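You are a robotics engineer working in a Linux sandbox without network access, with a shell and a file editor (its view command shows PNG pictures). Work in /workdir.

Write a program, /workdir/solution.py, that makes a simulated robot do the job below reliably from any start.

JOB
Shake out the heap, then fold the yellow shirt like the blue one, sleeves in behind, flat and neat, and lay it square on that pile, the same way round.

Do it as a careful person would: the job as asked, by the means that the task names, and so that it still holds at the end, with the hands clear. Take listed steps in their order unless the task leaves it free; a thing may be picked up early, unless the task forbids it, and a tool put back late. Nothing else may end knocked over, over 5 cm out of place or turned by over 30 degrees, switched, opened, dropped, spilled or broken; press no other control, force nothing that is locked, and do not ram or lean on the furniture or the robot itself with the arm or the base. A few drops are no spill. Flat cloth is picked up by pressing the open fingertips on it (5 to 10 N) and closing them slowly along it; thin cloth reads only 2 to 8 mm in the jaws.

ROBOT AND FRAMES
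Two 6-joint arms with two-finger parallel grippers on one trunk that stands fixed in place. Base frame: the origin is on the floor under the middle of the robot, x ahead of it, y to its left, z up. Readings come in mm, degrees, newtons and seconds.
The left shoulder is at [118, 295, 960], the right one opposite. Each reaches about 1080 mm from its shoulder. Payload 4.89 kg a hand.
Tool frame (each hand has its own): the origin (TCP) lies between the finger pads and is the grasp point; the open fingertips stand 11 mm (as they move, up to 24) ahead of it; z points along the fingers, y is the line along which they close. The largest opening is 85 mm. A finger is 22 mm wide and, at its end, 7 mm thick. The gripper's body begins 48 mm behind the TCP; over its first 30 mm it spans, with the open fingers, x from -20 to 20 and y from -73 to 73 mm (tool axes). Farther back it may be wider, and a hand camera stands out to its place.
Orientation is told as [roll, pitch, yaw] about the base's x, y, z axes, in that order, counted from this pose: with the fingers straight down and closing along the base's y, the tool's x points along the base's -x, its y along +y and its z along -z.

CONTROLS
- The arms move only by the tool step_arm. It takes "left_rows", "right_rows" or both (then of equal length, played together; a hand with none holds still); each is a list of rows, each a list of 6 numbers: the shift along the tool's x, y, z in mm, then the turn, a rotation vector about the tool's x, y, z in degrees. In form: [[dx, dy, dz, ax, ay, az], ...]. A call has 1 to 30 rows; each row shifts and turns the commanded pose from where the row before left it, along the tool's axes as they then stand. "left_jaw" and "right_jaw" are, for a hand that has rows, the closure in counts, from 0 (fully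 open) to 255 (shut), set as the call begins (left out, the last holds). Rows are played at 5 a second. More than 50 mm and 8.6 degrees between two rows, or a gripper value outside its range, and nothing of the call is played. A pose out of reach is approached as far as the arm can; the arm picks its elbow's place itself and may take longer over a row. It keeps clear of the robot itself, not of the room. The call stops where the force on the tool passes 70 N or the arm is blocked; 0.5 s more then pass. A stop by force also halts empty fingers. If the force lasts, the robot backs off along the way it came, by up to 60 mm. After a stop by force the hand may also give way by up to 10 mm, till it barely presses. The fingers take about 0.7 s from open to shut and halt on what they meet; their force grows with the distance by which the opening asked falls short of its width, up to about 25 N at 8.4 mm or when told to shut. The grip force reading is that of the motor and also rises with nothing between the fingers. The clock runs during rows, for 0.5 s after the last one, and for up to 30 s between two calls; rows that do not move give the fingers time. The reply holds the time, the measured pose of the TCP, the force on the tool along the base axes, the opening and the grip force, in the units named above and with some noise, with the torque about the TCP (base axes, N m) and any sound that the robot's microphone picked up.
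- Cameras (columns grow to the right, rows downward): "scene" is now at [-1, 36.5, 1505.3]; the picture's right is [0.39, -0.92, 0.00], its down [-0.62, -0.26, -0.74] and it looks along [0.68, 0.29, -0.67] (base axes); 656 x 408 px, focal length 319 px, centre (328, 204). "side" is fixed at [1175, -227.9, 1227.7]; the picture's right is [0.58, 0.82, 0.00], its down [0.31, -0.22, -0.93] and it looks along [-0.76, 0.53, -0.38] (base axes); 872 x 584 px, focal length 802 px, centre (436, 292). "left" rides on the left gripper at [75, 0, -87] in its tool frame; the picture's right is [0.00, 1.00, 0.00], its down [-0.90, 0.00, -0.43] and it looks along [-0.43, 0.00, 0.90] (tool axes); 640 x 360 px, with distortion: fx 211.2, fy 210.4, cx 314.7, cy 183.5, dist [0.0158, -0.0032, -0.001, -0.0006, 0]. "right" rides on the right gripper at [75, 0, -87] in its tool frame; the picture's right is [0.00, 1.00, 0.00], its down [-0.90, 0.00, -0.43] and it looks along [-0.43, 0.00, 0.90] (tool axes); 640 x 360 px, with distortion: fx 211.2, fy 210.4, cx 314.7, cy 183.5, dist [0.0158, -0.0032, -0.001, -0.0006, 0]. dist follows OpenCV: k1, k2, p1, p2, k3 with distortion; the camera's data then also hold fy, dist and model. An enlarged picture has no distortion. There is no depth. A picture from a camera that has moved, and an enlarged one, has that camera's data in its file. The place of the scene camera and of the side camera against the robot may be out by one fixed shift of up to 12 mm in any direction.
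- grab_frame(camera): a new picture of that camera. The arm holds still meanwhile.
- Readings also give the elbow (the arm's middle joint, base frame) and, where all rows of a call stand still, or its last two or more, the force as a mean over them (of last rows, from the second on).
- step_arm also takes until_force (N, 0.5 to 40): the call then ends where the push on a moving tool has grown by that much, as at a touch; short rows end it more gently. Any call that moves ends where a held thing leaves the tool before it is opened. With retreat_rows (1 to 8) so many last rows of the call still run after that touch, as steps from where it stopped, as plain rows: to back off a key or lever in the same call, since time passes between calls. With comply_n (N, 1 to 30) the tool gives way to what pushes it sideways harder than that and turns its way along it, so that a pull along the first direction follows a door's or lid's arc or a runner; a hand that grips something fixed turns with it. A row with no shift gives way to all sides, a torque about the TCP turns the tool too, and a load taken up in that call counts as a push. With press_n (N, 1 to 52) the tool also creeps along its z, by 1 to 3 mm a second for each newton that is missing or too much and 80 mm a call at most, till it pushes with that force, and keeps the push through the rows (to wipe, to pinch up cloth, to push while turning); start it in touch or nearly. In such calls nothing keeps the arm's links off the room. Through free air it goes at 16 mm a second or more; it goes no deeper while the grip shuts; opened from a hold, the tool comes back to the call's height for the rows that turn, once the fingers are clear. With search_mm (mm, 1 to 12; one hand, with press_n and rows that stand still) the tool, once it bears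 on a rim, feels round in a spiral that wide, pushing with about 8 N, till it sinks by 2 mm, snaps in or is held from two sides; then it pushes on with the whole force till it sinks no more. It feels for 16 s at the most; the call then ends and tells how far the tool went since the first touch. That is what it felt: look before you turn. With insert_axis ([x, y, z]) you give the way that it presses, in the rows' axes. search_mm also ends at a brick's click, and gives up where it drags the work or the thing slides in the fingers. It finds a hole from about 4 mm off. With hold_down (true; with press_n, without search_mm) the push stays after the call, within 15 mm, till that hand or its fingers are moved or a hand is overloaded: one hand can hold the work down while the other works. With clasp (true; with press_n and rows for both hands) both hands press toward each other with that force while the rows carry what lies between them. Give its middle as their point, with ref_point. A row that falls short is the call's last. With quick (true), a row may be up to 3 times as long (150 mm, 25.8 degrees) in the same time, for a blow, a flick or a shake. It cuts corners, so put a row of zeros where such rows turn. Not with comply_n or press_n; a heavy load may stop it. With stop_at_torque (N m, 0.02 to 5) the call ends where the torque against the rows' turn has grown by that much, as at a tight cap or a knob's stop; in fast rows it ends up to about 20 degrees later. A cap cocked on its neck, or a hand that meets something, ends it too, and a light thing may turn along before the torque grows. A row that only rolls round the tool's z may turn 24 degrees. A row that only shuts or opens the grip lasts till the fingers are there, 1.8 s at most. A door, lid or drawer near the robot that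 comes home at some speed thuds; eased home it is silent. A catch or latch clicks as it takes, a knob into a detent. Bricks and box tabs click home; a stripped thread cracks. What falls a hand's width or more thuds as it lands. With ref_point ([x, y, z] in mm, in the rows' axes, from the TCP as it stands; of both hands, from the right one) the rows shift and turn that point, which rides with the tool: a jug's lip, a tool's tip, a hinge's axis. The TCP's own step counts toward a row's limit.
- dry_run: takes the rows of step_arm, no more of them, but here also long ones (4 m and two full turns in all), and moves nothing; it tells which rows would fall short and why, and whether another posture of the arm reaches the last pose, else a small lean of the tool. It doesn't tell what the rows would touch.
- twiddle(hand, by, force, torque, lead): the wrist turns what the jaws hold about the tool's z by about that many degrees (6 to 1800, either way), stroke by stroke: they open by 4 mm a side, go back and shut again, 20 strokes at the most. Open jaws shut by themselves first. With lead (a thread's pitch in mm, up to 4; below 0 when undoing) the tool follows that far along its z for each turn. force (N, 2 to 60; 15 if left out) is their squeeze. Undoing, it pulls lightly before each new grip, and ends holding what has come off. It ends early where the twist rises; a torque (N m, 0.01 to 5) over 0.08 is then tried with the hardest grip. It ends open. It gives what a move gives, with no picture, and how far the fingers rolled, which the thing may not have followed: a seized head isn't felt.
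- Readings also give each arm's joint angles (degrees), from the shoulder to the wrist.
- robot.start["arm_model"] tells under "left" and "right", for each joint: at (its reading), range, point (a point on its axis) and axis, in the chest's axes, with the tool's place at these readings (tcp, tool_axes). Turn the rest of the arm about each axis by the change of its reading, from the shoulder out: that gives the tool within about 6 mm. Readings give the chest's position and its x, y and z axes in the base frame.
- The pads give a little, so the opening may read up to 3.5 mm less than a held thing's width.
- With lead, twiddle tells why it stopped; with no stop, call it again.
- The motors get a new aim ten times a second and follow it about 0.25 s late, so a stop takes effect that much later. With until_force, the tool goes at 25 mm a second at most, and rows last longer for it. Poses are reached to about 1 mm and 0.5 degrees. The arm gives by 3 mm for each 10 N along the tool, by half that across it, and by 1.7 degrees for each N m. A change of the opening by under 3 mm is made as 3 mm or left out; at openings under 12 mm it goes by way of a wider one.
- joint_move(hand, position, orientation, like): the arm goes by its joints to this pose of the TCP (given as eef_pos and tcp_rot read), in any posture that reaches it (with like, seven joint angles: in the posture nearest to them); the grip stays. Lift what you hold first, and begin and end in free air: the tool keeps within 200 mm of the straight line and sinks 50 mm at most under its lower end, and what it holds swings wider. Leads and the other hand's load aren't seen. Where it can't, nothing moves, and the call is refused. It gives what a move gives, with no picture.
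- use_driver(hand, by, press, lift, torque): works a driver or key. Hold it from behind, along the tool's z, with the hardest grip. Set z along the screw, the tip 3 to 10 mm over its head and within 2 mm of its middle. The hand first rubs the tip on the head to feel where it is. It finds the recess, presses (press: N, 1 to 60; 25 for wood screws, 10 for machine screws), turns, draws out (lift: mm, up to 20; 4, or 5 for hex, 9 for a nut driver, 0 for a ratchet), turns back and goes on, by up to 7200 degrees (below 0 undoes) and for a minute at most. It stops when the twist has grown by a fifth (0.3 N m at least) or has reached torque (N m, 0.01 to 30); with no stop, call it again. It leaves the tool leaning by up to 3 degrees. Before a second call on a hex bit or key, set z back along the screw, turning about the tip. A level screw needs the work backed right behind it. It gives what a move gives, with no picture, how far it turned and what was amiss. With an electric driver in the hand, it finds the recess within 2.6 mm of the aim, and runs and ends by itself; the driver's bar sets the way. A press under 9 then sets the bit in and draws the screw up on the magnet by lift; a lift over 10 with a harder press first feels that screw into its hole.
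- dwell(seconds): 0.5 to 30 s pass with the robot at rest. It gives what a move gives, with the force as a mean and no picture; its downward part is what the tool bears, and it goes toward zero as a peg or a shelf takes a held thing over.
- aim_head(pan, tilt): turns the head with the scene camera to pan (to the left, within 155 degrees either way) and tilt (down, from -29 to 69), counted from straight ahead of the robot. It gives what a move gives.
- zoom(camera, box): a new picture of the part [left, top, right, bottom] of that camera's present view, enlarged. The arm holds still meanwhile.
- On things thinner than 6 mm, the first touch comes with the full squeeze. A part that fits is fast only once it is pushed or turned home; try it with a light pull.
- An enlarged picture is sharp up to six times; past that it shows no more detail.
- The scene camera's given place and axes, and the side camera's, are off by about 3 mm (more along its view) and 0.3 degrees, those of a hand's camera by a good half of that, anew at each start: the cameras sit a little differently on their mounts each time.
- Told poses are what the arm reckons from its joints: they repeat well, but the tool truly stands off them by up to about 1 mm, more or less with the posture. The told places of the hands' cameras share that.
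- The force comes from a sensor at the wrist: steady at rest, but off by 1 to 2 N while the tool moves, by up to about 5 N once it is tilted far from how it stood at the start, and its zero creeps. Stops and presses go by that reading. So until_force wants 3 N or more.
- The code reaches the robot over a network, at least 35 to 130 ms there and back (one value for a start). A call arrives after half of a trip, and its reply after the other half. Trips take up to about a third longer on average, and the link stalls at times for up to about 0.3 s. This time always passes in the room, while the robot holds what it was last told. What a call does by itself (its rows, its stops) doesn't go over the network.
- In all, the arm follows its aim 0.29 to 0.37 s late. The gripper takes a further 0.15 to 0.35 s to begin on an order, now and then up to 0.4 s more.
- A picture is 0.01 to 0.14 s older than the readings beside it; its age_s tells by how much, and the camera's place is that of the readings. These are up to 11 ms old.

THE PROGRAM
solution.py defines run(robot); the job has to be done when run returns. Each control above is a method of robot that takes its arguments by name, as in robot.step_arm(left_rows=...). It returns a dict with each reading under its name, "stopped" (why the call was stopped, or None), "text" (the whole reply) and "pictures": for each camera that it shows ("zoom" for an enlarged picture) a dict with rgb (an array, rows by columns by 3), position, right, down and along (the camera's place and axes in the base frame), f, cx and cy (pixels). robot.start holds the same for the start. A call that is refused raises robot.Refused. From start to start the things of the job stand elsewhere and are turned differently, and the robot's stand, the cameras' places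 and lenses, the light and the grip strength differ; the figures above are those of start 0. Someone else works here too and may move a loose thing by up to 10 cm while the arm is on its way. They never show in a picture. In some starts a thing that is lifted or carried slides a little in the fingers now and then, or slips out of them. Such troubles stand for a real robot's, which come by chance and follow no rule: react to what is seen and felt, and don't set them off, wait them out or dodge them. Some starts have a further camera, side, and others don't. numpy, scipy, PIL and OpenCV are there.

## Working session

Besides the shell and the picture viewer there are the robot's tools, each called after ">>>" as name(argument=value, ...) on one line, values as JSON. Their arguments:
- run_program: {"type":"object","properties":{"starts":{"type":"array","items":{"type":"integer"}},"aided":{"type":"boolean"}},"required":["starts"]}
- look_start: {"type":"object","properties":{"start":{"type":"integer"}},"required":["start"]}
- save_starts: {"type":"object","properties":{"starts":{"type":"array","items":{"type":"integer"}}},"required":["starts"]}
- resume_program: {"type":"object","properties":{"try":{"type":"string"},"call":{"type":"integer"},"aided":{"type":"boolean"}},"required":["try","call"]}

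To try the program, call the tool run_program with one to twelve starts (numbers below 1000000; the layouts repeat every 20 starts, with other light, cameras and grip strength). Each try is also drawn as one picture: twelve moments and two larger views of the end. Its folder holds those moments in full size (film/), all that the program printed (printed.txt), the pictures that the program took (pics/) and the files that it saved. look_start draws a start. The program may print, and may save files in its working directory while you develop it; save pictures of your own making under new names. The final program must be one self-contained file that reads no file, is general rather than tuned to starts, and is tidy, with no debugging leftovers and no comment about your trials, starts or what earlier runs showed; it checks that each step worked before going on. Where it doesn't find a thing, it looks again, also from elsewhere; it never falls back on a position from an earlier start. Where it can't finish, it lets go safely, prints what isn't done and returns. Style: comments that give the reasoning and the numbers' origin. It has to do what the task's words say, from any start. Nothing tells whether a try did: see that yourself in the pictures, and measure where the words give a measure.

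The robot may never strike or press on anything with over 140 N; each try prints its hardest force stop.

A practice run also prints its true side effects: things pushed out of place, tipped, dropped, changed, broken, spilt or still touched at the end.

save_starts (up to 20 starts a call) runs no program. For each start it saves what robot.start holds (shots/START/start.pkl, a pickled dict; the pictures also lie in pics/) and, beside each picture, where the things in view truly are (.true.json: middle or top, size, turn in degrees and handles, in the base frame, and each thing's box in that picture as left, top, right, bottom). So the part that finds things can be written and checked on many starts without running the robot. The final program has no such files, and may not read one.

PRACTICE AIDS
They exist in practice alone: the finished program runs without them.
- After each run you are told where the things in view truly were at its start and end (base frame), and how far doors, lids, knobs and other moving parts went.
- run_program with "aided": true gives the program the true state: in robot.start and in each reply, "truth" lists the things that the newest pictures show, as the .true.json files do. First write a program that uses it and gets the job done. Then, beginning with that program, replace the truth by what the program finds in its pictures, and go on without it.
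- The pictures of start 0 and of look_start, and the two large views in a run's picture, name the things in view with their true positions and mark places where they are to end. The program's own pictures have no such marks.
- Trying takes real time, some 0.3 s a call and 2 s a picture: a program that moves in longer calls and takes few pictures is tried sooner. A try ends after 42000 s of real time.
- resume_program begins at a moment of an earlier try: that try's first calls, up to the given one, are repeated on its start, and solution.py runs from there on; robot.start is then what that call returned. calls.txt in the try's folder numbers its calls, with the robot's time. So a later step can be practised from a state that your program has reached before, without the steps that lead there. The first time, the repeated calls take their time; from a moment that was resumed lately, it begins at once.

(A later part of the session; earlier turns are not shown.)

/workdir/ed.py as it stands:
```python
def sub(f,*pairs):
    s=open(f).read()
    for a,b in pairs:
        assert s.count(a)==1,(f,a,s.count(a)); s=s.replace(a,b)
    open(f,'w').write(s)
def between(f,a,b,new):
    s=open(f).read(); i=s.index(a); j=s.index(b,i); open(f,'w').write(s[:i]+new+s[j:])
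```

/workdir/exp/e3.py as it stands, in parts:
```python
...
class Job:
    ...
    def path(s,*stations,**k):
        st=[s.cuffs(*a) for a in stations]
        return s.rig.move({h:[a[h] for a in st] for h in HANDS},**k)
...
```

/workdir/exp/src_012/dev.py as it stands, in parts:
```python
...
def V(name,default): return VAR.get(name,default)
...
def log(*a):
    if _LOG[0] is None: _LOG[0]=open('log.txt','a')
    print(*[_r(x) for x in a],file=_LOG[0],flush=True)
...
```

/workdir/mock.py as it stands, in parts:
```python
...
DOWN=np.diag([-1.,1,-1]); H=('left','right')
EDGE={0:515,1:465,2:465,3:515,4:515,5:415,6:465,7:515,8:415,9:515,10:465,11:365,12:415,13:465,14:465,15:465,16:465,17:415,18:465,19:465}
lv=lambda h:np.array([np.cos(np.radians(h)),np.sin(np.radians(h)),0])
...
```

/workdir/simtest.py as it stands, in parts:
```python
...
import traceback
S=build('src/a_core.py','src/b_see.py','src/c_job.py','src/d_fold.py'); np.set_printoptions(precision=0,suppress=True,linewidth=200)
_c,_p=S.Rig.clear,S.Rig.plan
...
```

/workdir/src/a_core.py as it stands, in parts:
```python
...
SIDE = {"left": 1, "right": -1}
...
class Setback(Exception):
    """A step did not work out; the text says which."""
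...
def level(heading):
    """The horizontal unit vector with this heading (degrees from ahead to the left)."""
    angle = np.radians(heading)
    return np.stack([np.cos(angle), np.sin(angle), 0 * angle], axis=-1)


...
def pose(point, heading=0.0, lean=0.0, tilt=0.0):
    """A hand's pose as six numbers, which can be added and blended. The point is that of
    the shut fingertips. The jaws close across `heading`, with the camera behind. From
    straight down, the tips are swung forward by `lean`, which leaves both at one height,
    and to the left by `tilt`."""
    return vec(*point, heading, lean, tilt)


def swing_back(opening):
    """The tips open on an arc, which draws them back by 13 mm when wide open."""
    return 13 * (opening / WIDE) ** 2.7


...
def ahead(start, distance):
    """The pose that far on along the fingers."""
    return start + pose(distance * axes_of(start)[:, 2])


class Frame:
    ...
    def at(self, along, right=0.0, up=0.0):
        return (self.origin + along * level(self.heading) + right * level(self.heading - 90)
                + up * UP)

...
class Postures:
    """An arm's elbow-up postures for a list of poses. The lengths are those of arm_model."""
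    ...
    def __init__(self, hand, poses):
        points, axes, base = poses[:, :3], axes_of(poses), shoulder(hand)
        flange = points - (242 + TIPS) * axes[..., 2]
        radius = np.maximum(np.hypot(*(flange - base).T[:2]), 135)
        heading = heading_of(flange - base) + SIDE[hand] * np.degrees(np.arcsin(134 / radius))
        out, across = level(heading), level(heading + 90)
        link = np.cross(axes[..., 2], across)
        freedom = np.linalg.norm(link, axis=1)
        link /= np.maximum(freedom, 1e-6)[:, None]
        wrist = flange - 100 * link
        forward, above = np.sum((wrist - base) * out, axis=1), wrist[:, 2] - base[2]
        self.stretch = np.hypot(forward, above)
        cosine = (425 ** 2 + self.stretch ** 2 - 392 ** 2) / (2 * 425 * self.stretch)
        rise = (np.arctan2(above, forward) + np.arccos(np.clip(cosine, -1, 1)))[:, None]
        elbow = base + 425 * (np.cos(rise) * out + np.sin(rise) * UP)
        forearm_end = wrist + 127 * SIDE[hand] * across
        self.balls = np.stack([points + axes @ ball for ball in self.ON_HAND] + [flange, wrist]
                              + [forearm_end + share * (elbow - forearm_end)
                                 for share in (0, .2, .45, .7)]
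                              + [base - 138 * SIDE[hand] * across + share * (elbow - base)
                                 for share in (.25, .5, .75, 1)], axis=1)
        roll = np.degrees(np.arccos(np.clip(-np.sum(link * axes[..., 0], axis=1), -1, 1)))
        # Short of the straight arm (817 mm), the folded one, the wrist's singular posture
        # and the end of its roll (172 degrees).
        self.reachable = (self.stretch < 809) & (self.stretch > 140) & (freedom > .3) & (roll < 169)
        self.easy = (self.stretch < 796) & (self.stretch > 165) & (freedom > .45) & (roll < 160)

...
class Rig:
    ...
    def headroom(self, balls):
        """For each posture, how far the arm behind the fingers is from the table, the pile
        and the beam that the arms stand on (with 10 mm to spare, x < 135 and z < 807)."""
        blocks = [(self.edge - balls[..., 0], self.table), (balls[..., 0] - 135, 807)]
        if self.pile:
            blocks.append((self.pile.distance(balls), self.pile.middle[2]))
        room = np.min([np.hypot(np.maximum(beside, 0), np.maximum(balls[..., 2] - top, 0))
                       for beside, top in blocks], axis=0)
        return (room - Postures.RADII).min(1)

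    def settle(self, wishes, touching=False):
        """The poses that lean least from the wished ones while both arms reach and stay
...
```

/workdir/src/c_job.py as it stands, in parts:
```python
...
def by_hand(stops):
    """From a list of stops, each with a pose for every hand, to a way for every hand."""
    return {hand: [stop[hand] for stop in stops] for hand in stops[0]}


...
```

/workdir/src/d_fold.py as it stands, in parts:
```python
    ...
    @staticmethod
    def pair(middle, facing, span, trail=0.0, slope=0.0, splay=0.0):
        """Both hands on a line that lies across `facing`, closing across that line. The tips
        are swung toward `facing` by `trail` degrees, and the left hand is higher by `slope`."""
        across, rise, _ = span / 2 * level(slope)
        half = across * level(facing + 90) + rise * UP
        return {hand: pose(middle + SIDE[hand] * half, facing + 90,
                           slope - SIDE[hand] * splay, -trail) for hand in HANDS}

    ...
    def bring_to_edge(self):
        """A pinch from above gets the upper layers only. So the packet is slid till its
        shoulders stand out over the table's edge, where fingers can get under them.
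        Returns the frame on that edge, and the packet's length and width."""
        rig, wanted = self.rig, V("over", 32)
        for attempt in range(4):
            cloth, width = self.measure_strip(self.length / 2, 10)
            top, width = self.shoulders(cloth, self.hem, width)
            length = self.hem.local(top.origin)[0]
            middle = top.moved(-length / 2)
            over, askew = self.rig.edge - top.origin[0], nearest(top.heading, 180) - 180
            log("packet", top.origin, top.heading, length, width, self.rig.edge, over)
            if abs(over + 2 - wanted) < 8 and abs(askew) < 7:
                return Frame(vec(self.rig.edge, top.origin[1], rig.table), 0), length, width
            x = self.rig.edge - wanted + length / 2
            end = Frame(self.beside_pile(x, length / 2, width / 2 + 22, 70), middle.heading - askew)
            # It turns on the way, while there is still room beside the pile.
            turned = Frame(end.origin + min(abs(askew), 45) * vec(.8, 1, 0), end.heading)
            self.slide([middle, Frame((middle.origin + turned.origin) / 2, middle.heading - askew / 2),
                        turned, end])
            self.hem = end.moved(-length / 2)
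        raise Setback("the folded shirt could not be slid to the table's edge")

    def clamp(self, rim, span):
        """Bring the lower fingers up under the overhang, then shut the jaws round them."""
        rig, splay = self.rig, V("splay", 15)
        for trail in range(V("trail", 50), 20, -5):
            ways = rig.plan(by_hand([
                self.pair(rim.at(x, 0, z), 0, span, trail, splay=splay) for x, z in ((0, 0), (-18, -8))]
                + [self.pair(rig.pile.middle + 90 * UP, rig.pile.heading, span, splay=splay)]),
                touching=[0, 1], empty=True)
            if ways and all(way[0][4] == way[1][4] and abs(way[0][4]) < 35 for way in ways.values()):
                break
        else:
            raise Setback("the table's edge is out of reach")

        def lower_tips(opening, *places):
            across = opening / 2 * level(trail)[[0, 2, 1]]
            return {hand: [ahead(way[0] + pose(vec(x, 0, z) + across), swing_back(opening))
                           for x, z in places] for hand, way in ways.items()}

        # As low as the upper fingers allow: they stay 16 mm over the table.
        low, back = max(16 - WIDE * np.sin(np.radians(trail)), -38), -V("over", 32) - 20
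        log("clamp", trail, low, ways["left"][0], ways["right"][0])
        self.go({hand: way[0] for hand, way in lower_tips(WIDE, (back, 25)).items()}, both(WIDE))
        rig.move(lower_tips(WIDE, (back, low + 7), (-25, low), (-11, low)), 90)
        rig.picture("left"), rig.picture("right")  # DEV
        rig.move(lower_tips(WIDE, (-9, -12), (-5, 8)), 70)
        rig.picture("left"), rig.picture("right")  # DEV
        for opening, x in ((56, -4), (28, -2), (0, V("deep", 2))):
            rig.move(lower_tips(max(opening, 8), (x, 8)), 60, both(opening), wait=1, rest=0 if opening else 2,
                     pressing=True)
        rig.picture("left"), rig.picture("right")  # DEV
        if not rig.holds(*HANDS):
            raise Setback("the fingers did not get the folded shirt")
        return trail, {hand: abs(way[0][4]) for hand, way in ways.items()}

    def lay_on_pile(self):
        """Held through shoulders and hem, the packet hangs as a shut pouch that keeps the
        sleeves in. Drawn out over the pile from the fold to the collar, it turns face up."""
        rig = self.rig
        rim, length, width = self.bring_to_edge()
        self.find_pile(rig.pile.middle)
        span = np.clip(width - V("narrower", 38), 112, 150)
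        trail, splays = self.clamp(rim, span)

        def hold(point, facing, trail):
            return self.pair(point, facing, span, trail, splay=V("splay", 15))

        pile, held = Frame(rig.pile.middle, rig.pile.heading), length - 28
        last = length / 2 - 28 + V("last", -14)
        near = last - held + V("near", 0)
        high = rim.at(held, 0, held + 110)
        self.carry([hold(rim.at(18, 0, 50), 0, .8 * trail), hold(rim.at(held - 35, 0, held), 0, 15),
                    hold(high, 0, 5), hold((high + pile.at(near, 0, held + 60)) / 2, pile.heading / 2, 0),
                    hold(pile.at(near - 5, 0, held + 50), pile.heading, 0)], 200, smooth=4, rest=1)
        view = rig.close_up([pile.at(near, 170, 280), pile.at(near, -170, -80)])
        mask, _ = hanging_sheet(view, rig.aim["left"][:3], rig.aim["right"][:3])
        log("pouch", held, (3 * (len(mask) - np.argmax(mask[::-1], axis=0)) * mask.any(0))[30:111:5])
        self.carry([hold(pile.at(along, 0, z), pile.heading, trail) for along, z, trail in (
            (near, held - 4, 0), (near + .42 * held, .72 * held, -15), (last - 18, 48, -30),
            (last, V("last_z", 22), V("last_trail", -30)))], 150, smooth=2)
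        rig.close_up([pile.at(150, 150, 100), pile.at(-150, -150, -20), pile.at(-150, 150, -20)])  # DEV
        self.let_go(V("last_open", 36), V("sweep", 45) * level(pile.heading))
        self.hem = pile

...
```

```bash
cd /workdir; for k in 10 11 12; do d=$(ls -d runs/*_start$k | tail -1); echo == $d; grep -E "^(edge|clamp|Setb)|feel_edge|clamp" $d/log.txt | sed -E 's/real=[0-9]+//; s/\{[^}]*\}//' | cut -c1-170 | ( [ $k = 11 ] && cat || grep -v feel_edge ); grep "^DRY" $d/log.txt | cut -c5-150 | awk '{k=$0; if (length($0)>110) print; else n++} END {print n" fine"}' | head -12; done
```

```text
== runs/013_start10
edge 470.0 470.1
clamp 45 -38 [470.1, 221.0, 730.0, 90.0, -15.0, -45.0] [470.1, 99.0, 730.0, 90.0, 15.0, -45.0]
#23 clamp>go step 7  t=37.3  | l [442, 223, 805] [-46, 11, 79] F[-1.5, -0.5, 1.9] w84.8 | r [441, 97, 794] [-46, -10, 100] F[-1.8, 1.4, -1.0] w85.3 
#24 clamp step 7  t=39.2  | l [441, 223, 804] [-46, 11, 79] F[-1.8, -0.9, 1.9] w84.8 | r [441, 97, 780] [-46, -10, 101] F[-2.5, 1.2, -1.1] w85.3 
#25 clamp step 7  t=41.4  | l [488, 225, 775] [-46, 10, 80] F[-2.0, -0.1, 1.5] w84.8 | r [487, 96, 775] [-46, -10, 101] F[-2.2, 0.9, -1.8] w85.3 
#26 clamp step 3  t=43.4  | l [472, 226, 771] [-46, 10, 80] F[-1.7, -0.4, 1.9] w55.9 | r [473, 93, 771] [-46, -11, 101] F[-2.0, 1.6, -1.6] w55.9 
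#27 clamp step 3  t=45.4  | l [464, 228, 764] [-46, 10, 80] F[-2.1, -0.9, 2.0] w28.1 | r [462, 93, 764] [-46, -10, 101] F[-1.8, 1.1, -1.2] w28.1 
#28 clamp step 4  t=47.1  | l [464, 228, 764] [-46, 10, 80] F[-2.2, -0.9, 1.8] w0.0 | r [459, 92, 757] [-46, -10, 101] F[-1.7, 1.3, -0.9] w0.0 
Setback('the fingers did not get the folded shirt')
230 0 45 -10 stretch 182 rad 249 room 15 left hand would fall short: row 2 (row 2: the arm would meet the robot's body; short by 27.0 mm and 4.0 d
270 0 35 -10 stretch 160 rad 265 room 47 left hand would fall short: row 2 (row 2: the arm would meet the robot's body; short by 17.0 mm and 1.0 d
270 0 45 -10 stretch 162 rad 233 room -3 left hand would fall short: row 2 (row 2: the arm would meet the robot's body; short by 54.0 mm and 6.0 d
270 0 45 25 stretch 193 rad 266 room 28 left hand would fall short: row 2 (row 2: the arm would meet the robot's body; short by 25.0 mm and 2.0 de
12 fine
== runs/013_start11
#12 survey>feel_edge>go step 6  t=17.6  | l [340, 119, 777] [1, 0, 0] F[0.0, -0.5, 0.2] w0.0 | r [500, -230, 1104] [0, 0, 30] F[-0.2, -0.2, 0.1] w85.1 
#13 survey>feel_edge step 7  t=19.8  | l [340, 120, 741] [0, 0, 0] F[0.2, 0.1, -0.2] w0.0 
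#14 survey>feel_edge step 21  t=22.4  | l [359, 120, 741] [0, 0, 0] F[-1.2, 0.2, -0.8] w0.0 STOP stopped in row 10 (left hand): the force on the tool changed by as much a
#15 survey>feel_edge step 1  t=23.4  | l [344, 120, 771] [0, 0, 0] F[0.1, -0.2, -0.7] w0.0 
edge 375.0 369.92
 fine
== runs/013_start12
edge 425.0 419.77
clamp 35 -32.75 [419.8, 161.0, 729.6, 90.0, -15.0, -35.0] [419.8, 39.0, 729.6, 90.0, 15.0, -35.0]
#23 clamp>go step 7  t=37.1  | l [395, 164, 787] [-36, 12, 81] F[1.0, 0.8, 1.9] w85.1 | r [397, 37, 787] [-36, -12, 98] F[-1.1, 0.6, -0.2] w85.1 
#24 clamp step 6  t=39.9  | l [436, 164, 730] [-36, 12, 81] F[0.4, 0.3, 1.9] w85.1 | r [438, 36, 730] [-36, -12, 98] F[-1.2, 0.6, -0.5] w85.1 
#25 clamp step 3  t=41.2  | l [442, 164, 771] [-36, 12, 81] F[0.6, 0.8, 0.9] w85.1 | r [444, 36, 771] [-36, -12, 98] F[-1.0, 0.7, -0.7] w85.1 
#26 clamp step 3  t=43.1  | l [427, 166, 770] [-36, 12, 81] F[0.7, 0.2, 1.8] w56.0 | r [428, 34, 770] [-36, -12, 98] F[0.0, 0.4, -0.5] w56.3 
#27 clamp step 3  t=45.1  | l [415, 167, 764] [-36, 12, 81] F[1.0, 0.3, 1.8] w28.1 | r [416, 33, 764] [-36, -12, 98] F[-0.7, 0.7, -0.4] w28.4 
#28 clamp step 4  t=47.2  | l [410, 167, 759] [-36, 12, 81] F[1.5, 0.2, 2.0] w0.0 | r [412, 33, 759] [-36, -12, 98] F[-0.1, 0.4, -0.4] w0.0 
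Setback('the fingers did not get the folded shirt')
150 0 45 -10 stretch 198 rad 262 room -15 left hand would fall short: row 2 (row 2: the arm would meet the robot's body; short by 12.0 mm and 4.0 
150 0 45 25 stretch 220 rad 285 room 12 left hand would fall short: row 2 (row 2: the arm would meet the robot's body; short by 6.0 mm and 2.0 deg
190 0 35 -10 stretch 161 rad 258 room 29 left hand would fall short: row 2 (row 2: the arm would meet the robot's body; short by 12.0 mm and 1.0 d
190 0 45 -10 stretch 171 rad 232 room -17 left hand would fall short: row 2 (row 2: the arm would meet the robot's body; short by 31.0 mm and 6.0 
190 0 45 25 stretch 194 rad 259 room 9 left hand would fall short: row 2 (row 2: the arm would meet the robot's body; short by 16.0 mm and 3.0 deg
230 0 35 -10 stretch 134 rad 235 room 27 left hand would fall short: row 2 (row 2: the arm would meet the robot's body; short by 39.0 mm and 2.0 d
230 0 35 25 stretch 166 rad 266 room 46 left hand would fall short: row 2 (row 2: the arm would meet the robot's body; short by 14.0 mm and 1.0 de
230 0 45 -10 stretch 146 rad 207 room -21 left hand would fall short: row 1, 2 (row 1: the arm would meet the robot's body; short by 4.0 mm and 0.
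230 0 45 25 stretch 170 rad 236 room 1 left hand would fall short: row 2 (row 2: the arm would meet the robot's body; short by 48.0 mm and 7.0 deg
270 0 35 -10 stretch 110 rad 218 room 25 left hand would fall short: row 2 (row 2: the arm would meet the robot's body; short by 73.0 mm and 2.0 d
270 0 35 25 stretch 145 rad 250 room 37 left hand would fall short: row 2 (row 2: the arm would meet the robot's body; short by 50.0 mm and 1.0 de
270 0 45 -10 stretch 123 rad 186 room -16 left hand would fall short: row 1, 2 (row 1: the arm would meet the robot's body; short by 15.0 mm and 2
```

```bash
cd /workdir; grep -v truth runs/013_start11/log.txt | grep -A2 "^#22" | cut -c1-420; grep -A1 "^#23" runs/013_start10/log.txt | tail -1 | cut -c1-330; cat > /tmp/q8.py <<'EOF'
import sys,re; sys.path.insert(0,'/workdir')
from simtest import *
R=[]
for k,E in((10,470),(12,420)):
    for l in open(f'runs/013_start{k}/log.txt'):
        if l.startswith('DRY'):
            y,turn,tr,x=map(int,l.split()[1:5]); m=re.findall(r'row 2: [^;]*; short by ([\d.]+)',l); a=S.Postures('left',S.pose((E+x,y,730),90,-15,-tr)[None]); b=a.balls[0]-(60,420,960)
            R.append((int(np.hypot(*b[7,:2])),int(b[7,2]+960),int(b[7,0]+60),int(b[6,0]+60),tr,int(float(m[0])) if m else 0))
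for r in sorted(R)[4:26]: print(r,end=' ')
EOF
python3 /tmp/q8.py
```

```text
#22 go step 7 {'quick': True, 'left_jaw': 0} t=34.5 real=101 | l [354, 171, 865] [-29, 12, 78] F[-2.9, 1.2, 1.1] w85.1 | r [470, -230, 1104] [0, 0, 30] F[0.0, -0.3, -0.4] w85.1 
    TEXT left hand out of reach, approached as far as the arm can: row 7 (row 7: the arm would meet the robot's body; short by 84.0 mm and 5.0 degrees)
Traceback (most recent call last):
(111, 884, 171, 180, 35, 39) (115, 846, 173, 205, 45, 54) (121, 839, 179, 159, 45, 31) (123, 841, 183, 191, 45, 48) (127, 888, 184, 214, 35, 50) (139, 841, 199, 206, 45, 27) (141, 881, 198, 182, 35, 12) (143, 888, 201, 229, 35, 17) (148, 884, 208, 215, 35, 14) (153, 839, 210, 194, 45, 16) (155, 845, 213, 240, 45, 25) (157, 838, 205, 163, 45, 12) (163, 884, 223, 230, 35, 0) (166, 839, 224, 209, 45, 0) (172, 879, 223, 186, 35, 0) (173, 881, 231, 217, 35, 0) (175, 841, 235, 241, 45, 0) (182, 887, 240, 264, 35, 0) (184, 838, 234, 197, 45, 6) (187, 881, 245, 232, 35, 0) (196, 838, 247, 212, 45, 0) (199, 839, 257, 244, 45, 0) 
```

```bash
cd /workdir && python3 - <<'EOF'
from ed import *
sub('src/a_core.py',("(self.stretch > 140)","(forward > 164)"),("(self.stretch > 165)","(forward > 172)"),("(balls[..., 0] - 135, 807)","(balls[..., 0] - 145, 817)"),("with 10 mm to spare, x < 135 and z < 807","with 20 mm to spare, x < 145 and z < 817"),
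("(817 mm), the folded one, the wrist's","(817 mm), of the arm's own base, the wrist's"))
between('src/d_fold.py','    def clamp(self, rim, span):','        # As low as the upper','''    def clamp(self, rim, span):
        """Bring the lower fingers up under the overhang, then shut the jaws round them. The
        flatter the hands lie the better; to keep the left wrist off its arm's base, both may
        have to lean to the right. Returns their trail and that lean."""
        rig = self.rig
        for trail, lean in sorted(itertools.product(range(25, V("trail", 50) + 1, 5), range(0, 31, 5)),
                                  key=lambda angles: .45 * angles[1] - angles[0]):
            if rig.settle(self.pair(rim.at(-14, 0, -12), 0, span, trail, 0, 15, lean))[1] == 0:
                break
        else:
            raise Setback("the table's edge is out of reach")

        def lower_tips(opening, *places):
            forward, up, _ = opening / 2 * level(trail)
            return {hand: [ahead(stop, swing_back(opening)) for stop in way] for hand, way in by_hand(
                [self.pair(rim.at(x + forward, 0, z + up), 0, span, trail, 0, 15, lean)
                 for x, z in places]).items()}

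''')
sub('src/d_fold.py',("slope=0.0, splay=0.0):","slope=0.0, splay=0.0, lean=0.0):"),("slope - SIDE[hand] * splay,","slope + lean - SIDE[hand] * splay,"),
('log("clamp", trail, low, ways["left"][0], ways["right"][0])','log("clamp", trail, lean, rim.origin[1], span)'),
("        return trail, {hand: abs(way[0][4]) for hand, way in ways.items()}\n","        return trail, lean\n"),("trail, splays = self.clamp","trail, lean = self.clamp"),
('span, trail, splay=V("splay", 15))','span, trail, 0, 15, lean * (trail > 0))'),("width / 2 + 22, 70)","width / 2 + 14, 40)"))
sub('mock.py',("EDGE={0:515","EDGE={k:v+5 for k,v in {0:515"),("19:465}","19:465}.items()}"))
EOF
export OMP_NUM_THREADS=1 OPENBLAS_NUM_THREADS=1; for s in 0 1 2; do python3 reach.py seed=$s | grep -v " ok "; done; for i in $(seq 0 19); do echo -n "$i "; grep -h "^clamp" /tmp/mock$i.txt | cut -c7- | tr '\n' ';'; done
```

```text
1 Setback('the arms found no clear way') ['finish:1371', 'lay_on_pile:1322', 'clamp:1302', 'go:661', 'travel:315', 'move:303'] WHY reach left 10 14 [463, 263, 869, 79, -11, -35] 171
2 Setback('the arms found no clear way') ['finish:1371', 'lay_on_pile:1322', 'clamp:1302', 'go:661', 'travel:315', 'move:303'] WHY reach left 10 14 [463, 249, 869, 78, -13, -35] 176
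5 Setback('the arms found no clear way') ['finish:1371', 'lay_on_pile:1322', 'clamp:1302', 'go:661', 'travel:315', 'move:303'] WHY reach left 10 15 [421, 246, 884, 73, -21, -28] 192
6 Setback('the arms found no clear way') ['finish:1371', 'lay_on_pile:1322', 'clamp:1302', 'go:661', 'travel:315', 'move:303'] WHY reach left 10 15 [464, 259, 885, 72, -16, -36] 185
8 Setback('the arms found no clear way') ['finish:1371', 'lay_on_pile:1322', 'clamp:1302', 'go:661', 'travel:315', 'move:303'] WHY reach left 10 15 [421, 237, 884, 73, -21, -28] 193
10 Setback('the arms found no clear way') ['finish:1371', 'lay_on_pile:1322', 'clamp:1302', 'go:661', 'travel:315', 'move:303'] WHY reach left 9 14 [466, 315, 887, 72, -8, -32] 198
12 Setback('the arms found no clear way') ['finish:1371', 'lay_on_pile:1322', 'clamp:1302', 'go:661', 'travel:315', 'move:303'] WHY reach left 10 15 [421, 258, 883, 73, -21, -28] 191
13 Setback('the arms found no clear way') ['finish:1371', 'lay_on_pile:1322', 'clamp:1302', 'go:661', 'travel:315', 'move:303'] WHY reach left 10 14 [463, 253, 869, 78, -13, -35] 175
14 Setback('the arms found no clear way') ['finish:1371', 'lay_on_pile:1322', 'clamp:1302', 'go:661', 'travel:315', 'move:303'] WHY reach left 10 14 [463, 264, 869, 79, -11, -35] 171
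15 Setback('the arms found no clear way') ['finish:1371', 'lay_on_pile:1322', 'clamp:1302', 'go:661', 'travel:315', 'move:303'] WHY reach left 10 14 [463, 257, 869, 78, -11, -35] 174
16 Setback('the arms found no clear way') ['finish:1371', 'lay_on_pile:1322', 'clamp:1302', 'go:661', 'travel:315', 'move:303'] WHY reach left 10 14 [463, 246, 870, 78, -13, -35] 177
17 Setback('the arms found no clear way') ['finish:1371', 'lay_on_pile:1322', 'clamp:1302', 'go:661', 'travel:315', 'move:303'] WHY reach left 9 14 [422, 288, 888, 72, -18, -28] 199
18 Setback('the arms found no clear way') ['finish:1371', 'lay_on_pile:1322', 'clamp:1302', 'go:661', 'travel:315', 'move:303'] WHY reach left 10 15 [464, 248, 886, 72, -16, -36] 187
19 Setback('the arms found no clear way') ['finish:1371', 'lay_on_pile:1322', 'clamp:1302', 'go:661', 'travel:315', 'move:303'] WHY reach left 10 14 [463, 244, 870, 78, -13, -35] 178
1 Setback('the arms found no clear way') ['finish:1371', 'lay_on_pile:1322', 'clamp:1302', 'go:661', 'travel:315', 'move:303'] WHY reach left 10 14 [463, 257, 869, 78, -11, -35] 173
2 Setback('the arms found no clear way') ['finish:1371', 'lay_on_pile:1322', 'clamp:1302', 'go:661', 'travel:315', 'move:303'] WHY reach left 10 14 [463, 251, 869, 78, -13, -35] 175
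5 Setback('the arms found no clear way') ['finish:1371', 'lay_on_pile:1322', 'clamp:1302', 'go:661', 'travel:315', 'move:303'] WHY reach left 10 15 [421, 247, 884, 73, -21, -28] 192
6 Setback('the arms found no clear way') ['finish:1371', 'lay_on_pile:1322', 'clamp:1302', 'go:661', 'travel:315', 'move:303'] WHY reach left 10 15 [464, 258, 885, 72, -16, -36] 185
8 Setback('the arms found no clear way') ['finish:1371', 'lay_on_pile:1322', 'clamp:1302', 'go:661', 'travel:315', 'move:303'] WHY reach left 10 15 [421, 244, 884, 73, -21, -28] 192
10 Setback('the arms found no clear way') ['finish:1371', 'lay_on_pile:1322', 'clamp:1302', 'go:661', 'travel:315', 'move:303'] WHY reach left 9 13 [464, 291, 872, 77, -7, -34] 171
12 Setback('the arms found no clear way') ['finish:1371', 'lay_on_pile:1322', 'clamp:1302', 'go:661', 'travel:315', 'move:303'] WHY reach left 10 15 [421, 256, 883, 73, -21, -28] 191
13 Setback('the arms found no clear way') ['finish:1371', 'lay_on_pile:1322', 'clamp:1302', 'go:661', 'travel:315', 'move:303'] WHY reach left 10 14 [463, 257, 869, 78, -11, -35] 174
14 Setback('the arms found no clear way') ['finish:1371', 'lay_on_pile:1322', 'clamp:1302', 'go:661', 'travel:315', 'move:303'] WHY reach left 10 14 [463, 266, 869, 79, -11, -35] 170
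15 Setback('the arms found no clear way') ['finish:1371', 'lay_on_pile:1322', 'clamp:1302', 'go:661', 'travel:315', 'move:303'] WHY reach left 10 14 [463, 253, 869, 78, -13, -35] 175
16 Setback('the arms found no clear way') ['finish:1371', 'lay_on_pile:1322', 'clamp:1302', 'go:661', 'travel:315', 'move:303'] WHY reach left 10 14 [463, 248, 869, 78, -13, -35] 176
17 Setback('the arms found no clear way') ['finish:1371', 'lay_on_pile:1322', 'clamp:1302', 'go:661', 'travel:315', 'move:303'] WHY reach left 9 14 [423, 282, 888, 71, -18, -28] 199
18 Setback('the arms found no clear way') ['finish:1371', 'lay_on_pile:1322', 'clamp:1302', 'go:661', 'travel:315', 'move:303'] WHY reach left 10 15 [464, 251, 886, 72, -16, -36] 187
19 Setback('the arms found no clear way') ['finish:1371', 'lay_on_pile:1322', 'clamp:1302', 'go:661', 'travel:315', 'move:303'] WHY reach left 10 14 [463, 242, 870, 78, -13, -35] 179
1 Setback('the arms found no clear way') ['finish:1371', 'lay_on_pile:1322', 'clamp:1302', 'go:661', 'travel:315', 'move:303'] WHY reach left 10 14 [463, 264, 869, 79, -11, -35] 171
2 Setback('the arms found no clear way') ['finish:1371', 'lay_on_pile:1322', 'clamp:1302', 'go:661', 'travel:315', 'move:303'] WHY reach left 10 14 [463, 252, 869, 78, -13, -35] 175
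5 Setback('the arms found no clear way') ['finish:1371', 'lay_on_pile:1322', 'clamp:1302', 'go:661', 'travel:315', 'move:303'] WHY reach left 10 15 [421, 245, 884, 73, -21, -28] 192
6 Setback('the arms found no clear way') ['finish:1371', 'lay_on_pile:1322', 'clamp:1302', 'go:661', 'travel:315', 'move:303'] WHY reach left 10 15 [464, 259, 885, 72, -16, -36] 185
8 Setback('the arms found no clear way') ['finish:1371', 'lay_on_pile:1322', 'clamp:1302', 'go:661', 'travel:315', 'move:303'] WHY reach left 10 15 [421, 235, 884, 73, -21, -28] 193
10 Setback('the arms found no clear way') ['finish:1371', 'lay_on_pile:1322', 'clamp:1302', 'go:661', 'travel:315', 'move:303'] WHY reach left 9 13 [464, 290, 872, 77, -7, -34] 171
12 Setback('the arms found no clear way') ['finish:1371', 'lay_on_pile:1322', 'clamp:1302', 'go:661', 'travel:315', 'move:303'] WHY reach left 10 15 [421, 257, 883, 73, -21, -28] 191
13 Setback('the arms found no clear way') ['finish:1371', 'lay_on_pile:1322', 'clamp:1302', 'go:661', 'travel:315', 'move:303'] WHY reach left 10 14 [463, 256, 869, 78, -11, -35] 174
14 Setback('the arms found no clear way') ['finish:1371', 'lay_on_pile:1322', 'clamp:1302', 'go:661', 'travel:315', 'move:303'] WHY reach left 10 14 [463, 264, 869, 79, -11, -35] 171
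15 Setback('the arms found no clear way') ['finish:1371', 'lay_on_pile:1322', 'clamp:1302', 'go:661', 'travel:315', 'move:303'] WHY reach left 10 14 [463, 255, 869, 78, -11, -35] 174
16 Setback('the arms found no clear way') ['finish:1371', 'lay_on_pile:1322', 'clamp:1302', 'go:661', 'travel:315', 'move:303'] WHY reach left 10 14 [463, 248, 870, 78, -13, -35] 177
17 Setback('the arms found no clear way') ['finish:1371', 'lay_on_pile:1322', 'clamp:1302', 'go:661', 'travel:315', 'move:303'] WHY reach left 9 14 [422, 288, 888, 72, -18, -28] 199
18 Setback('the arms found no clear way') ['finish:1371', 'lay_on_pile:1322', 'clamp:1302', 'go:661', 'travel:315', 'move:303'] WHY reach left 10 15 [464, 250, 886, 72, -16, -36] 187
19 Setback('the arms found no clear way') ['finish:1371', 'lay_on_pile:1322', 'clamp:1302', 'go:661', 'travel:315', 'move:303'] WHY reach left 10 14 [463, 243, 870, 78, -13, -35] 178
0 50 0 142.2 126.4;1 40 5 139.6 127.2;2 40 0 125.6 127.2;3 50 0 147.6 127.2;4 50 0 60.38 126.03;5 35 0 78.6 126.0;6 45 0 91.6 125.2;7 50 0 105.6 127.2;8 35 0 65.18 125.2;9 50 0 103.6 125.2;10 40 10 160.26 127.2;11 30 5 54.6 127.2;12 35 5 94.34 124.78;13 40 5 131.0 124.0;14 40 5 140.6 127.2;15 40 5 129.6 125.2;16 40 0 121.6 125.2;17 35 10 119.83 124.89;18 45 0 78.6 126.0;19 40 0 115.63 126.33;
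```

```bash
cd /workdir; ls; wc -l src/*.py
```

```text
cloth.py
ed.py
exp
flats.py
free.py
jit.py
mk.sh
mock.py
pics
reach.py
runs
shots
sim.py
simfin.py
simtest.py
solution.py
src
st.py
stack.py
start0
t3.py
t_tips.py
tl.py
v
  337 src/a_core.py
  283 src/b_see.py
  308 src/c_job.py
  453 src/d_fold.py
   43 src/dev.py
   21 src/vars.py
 1445 total
```

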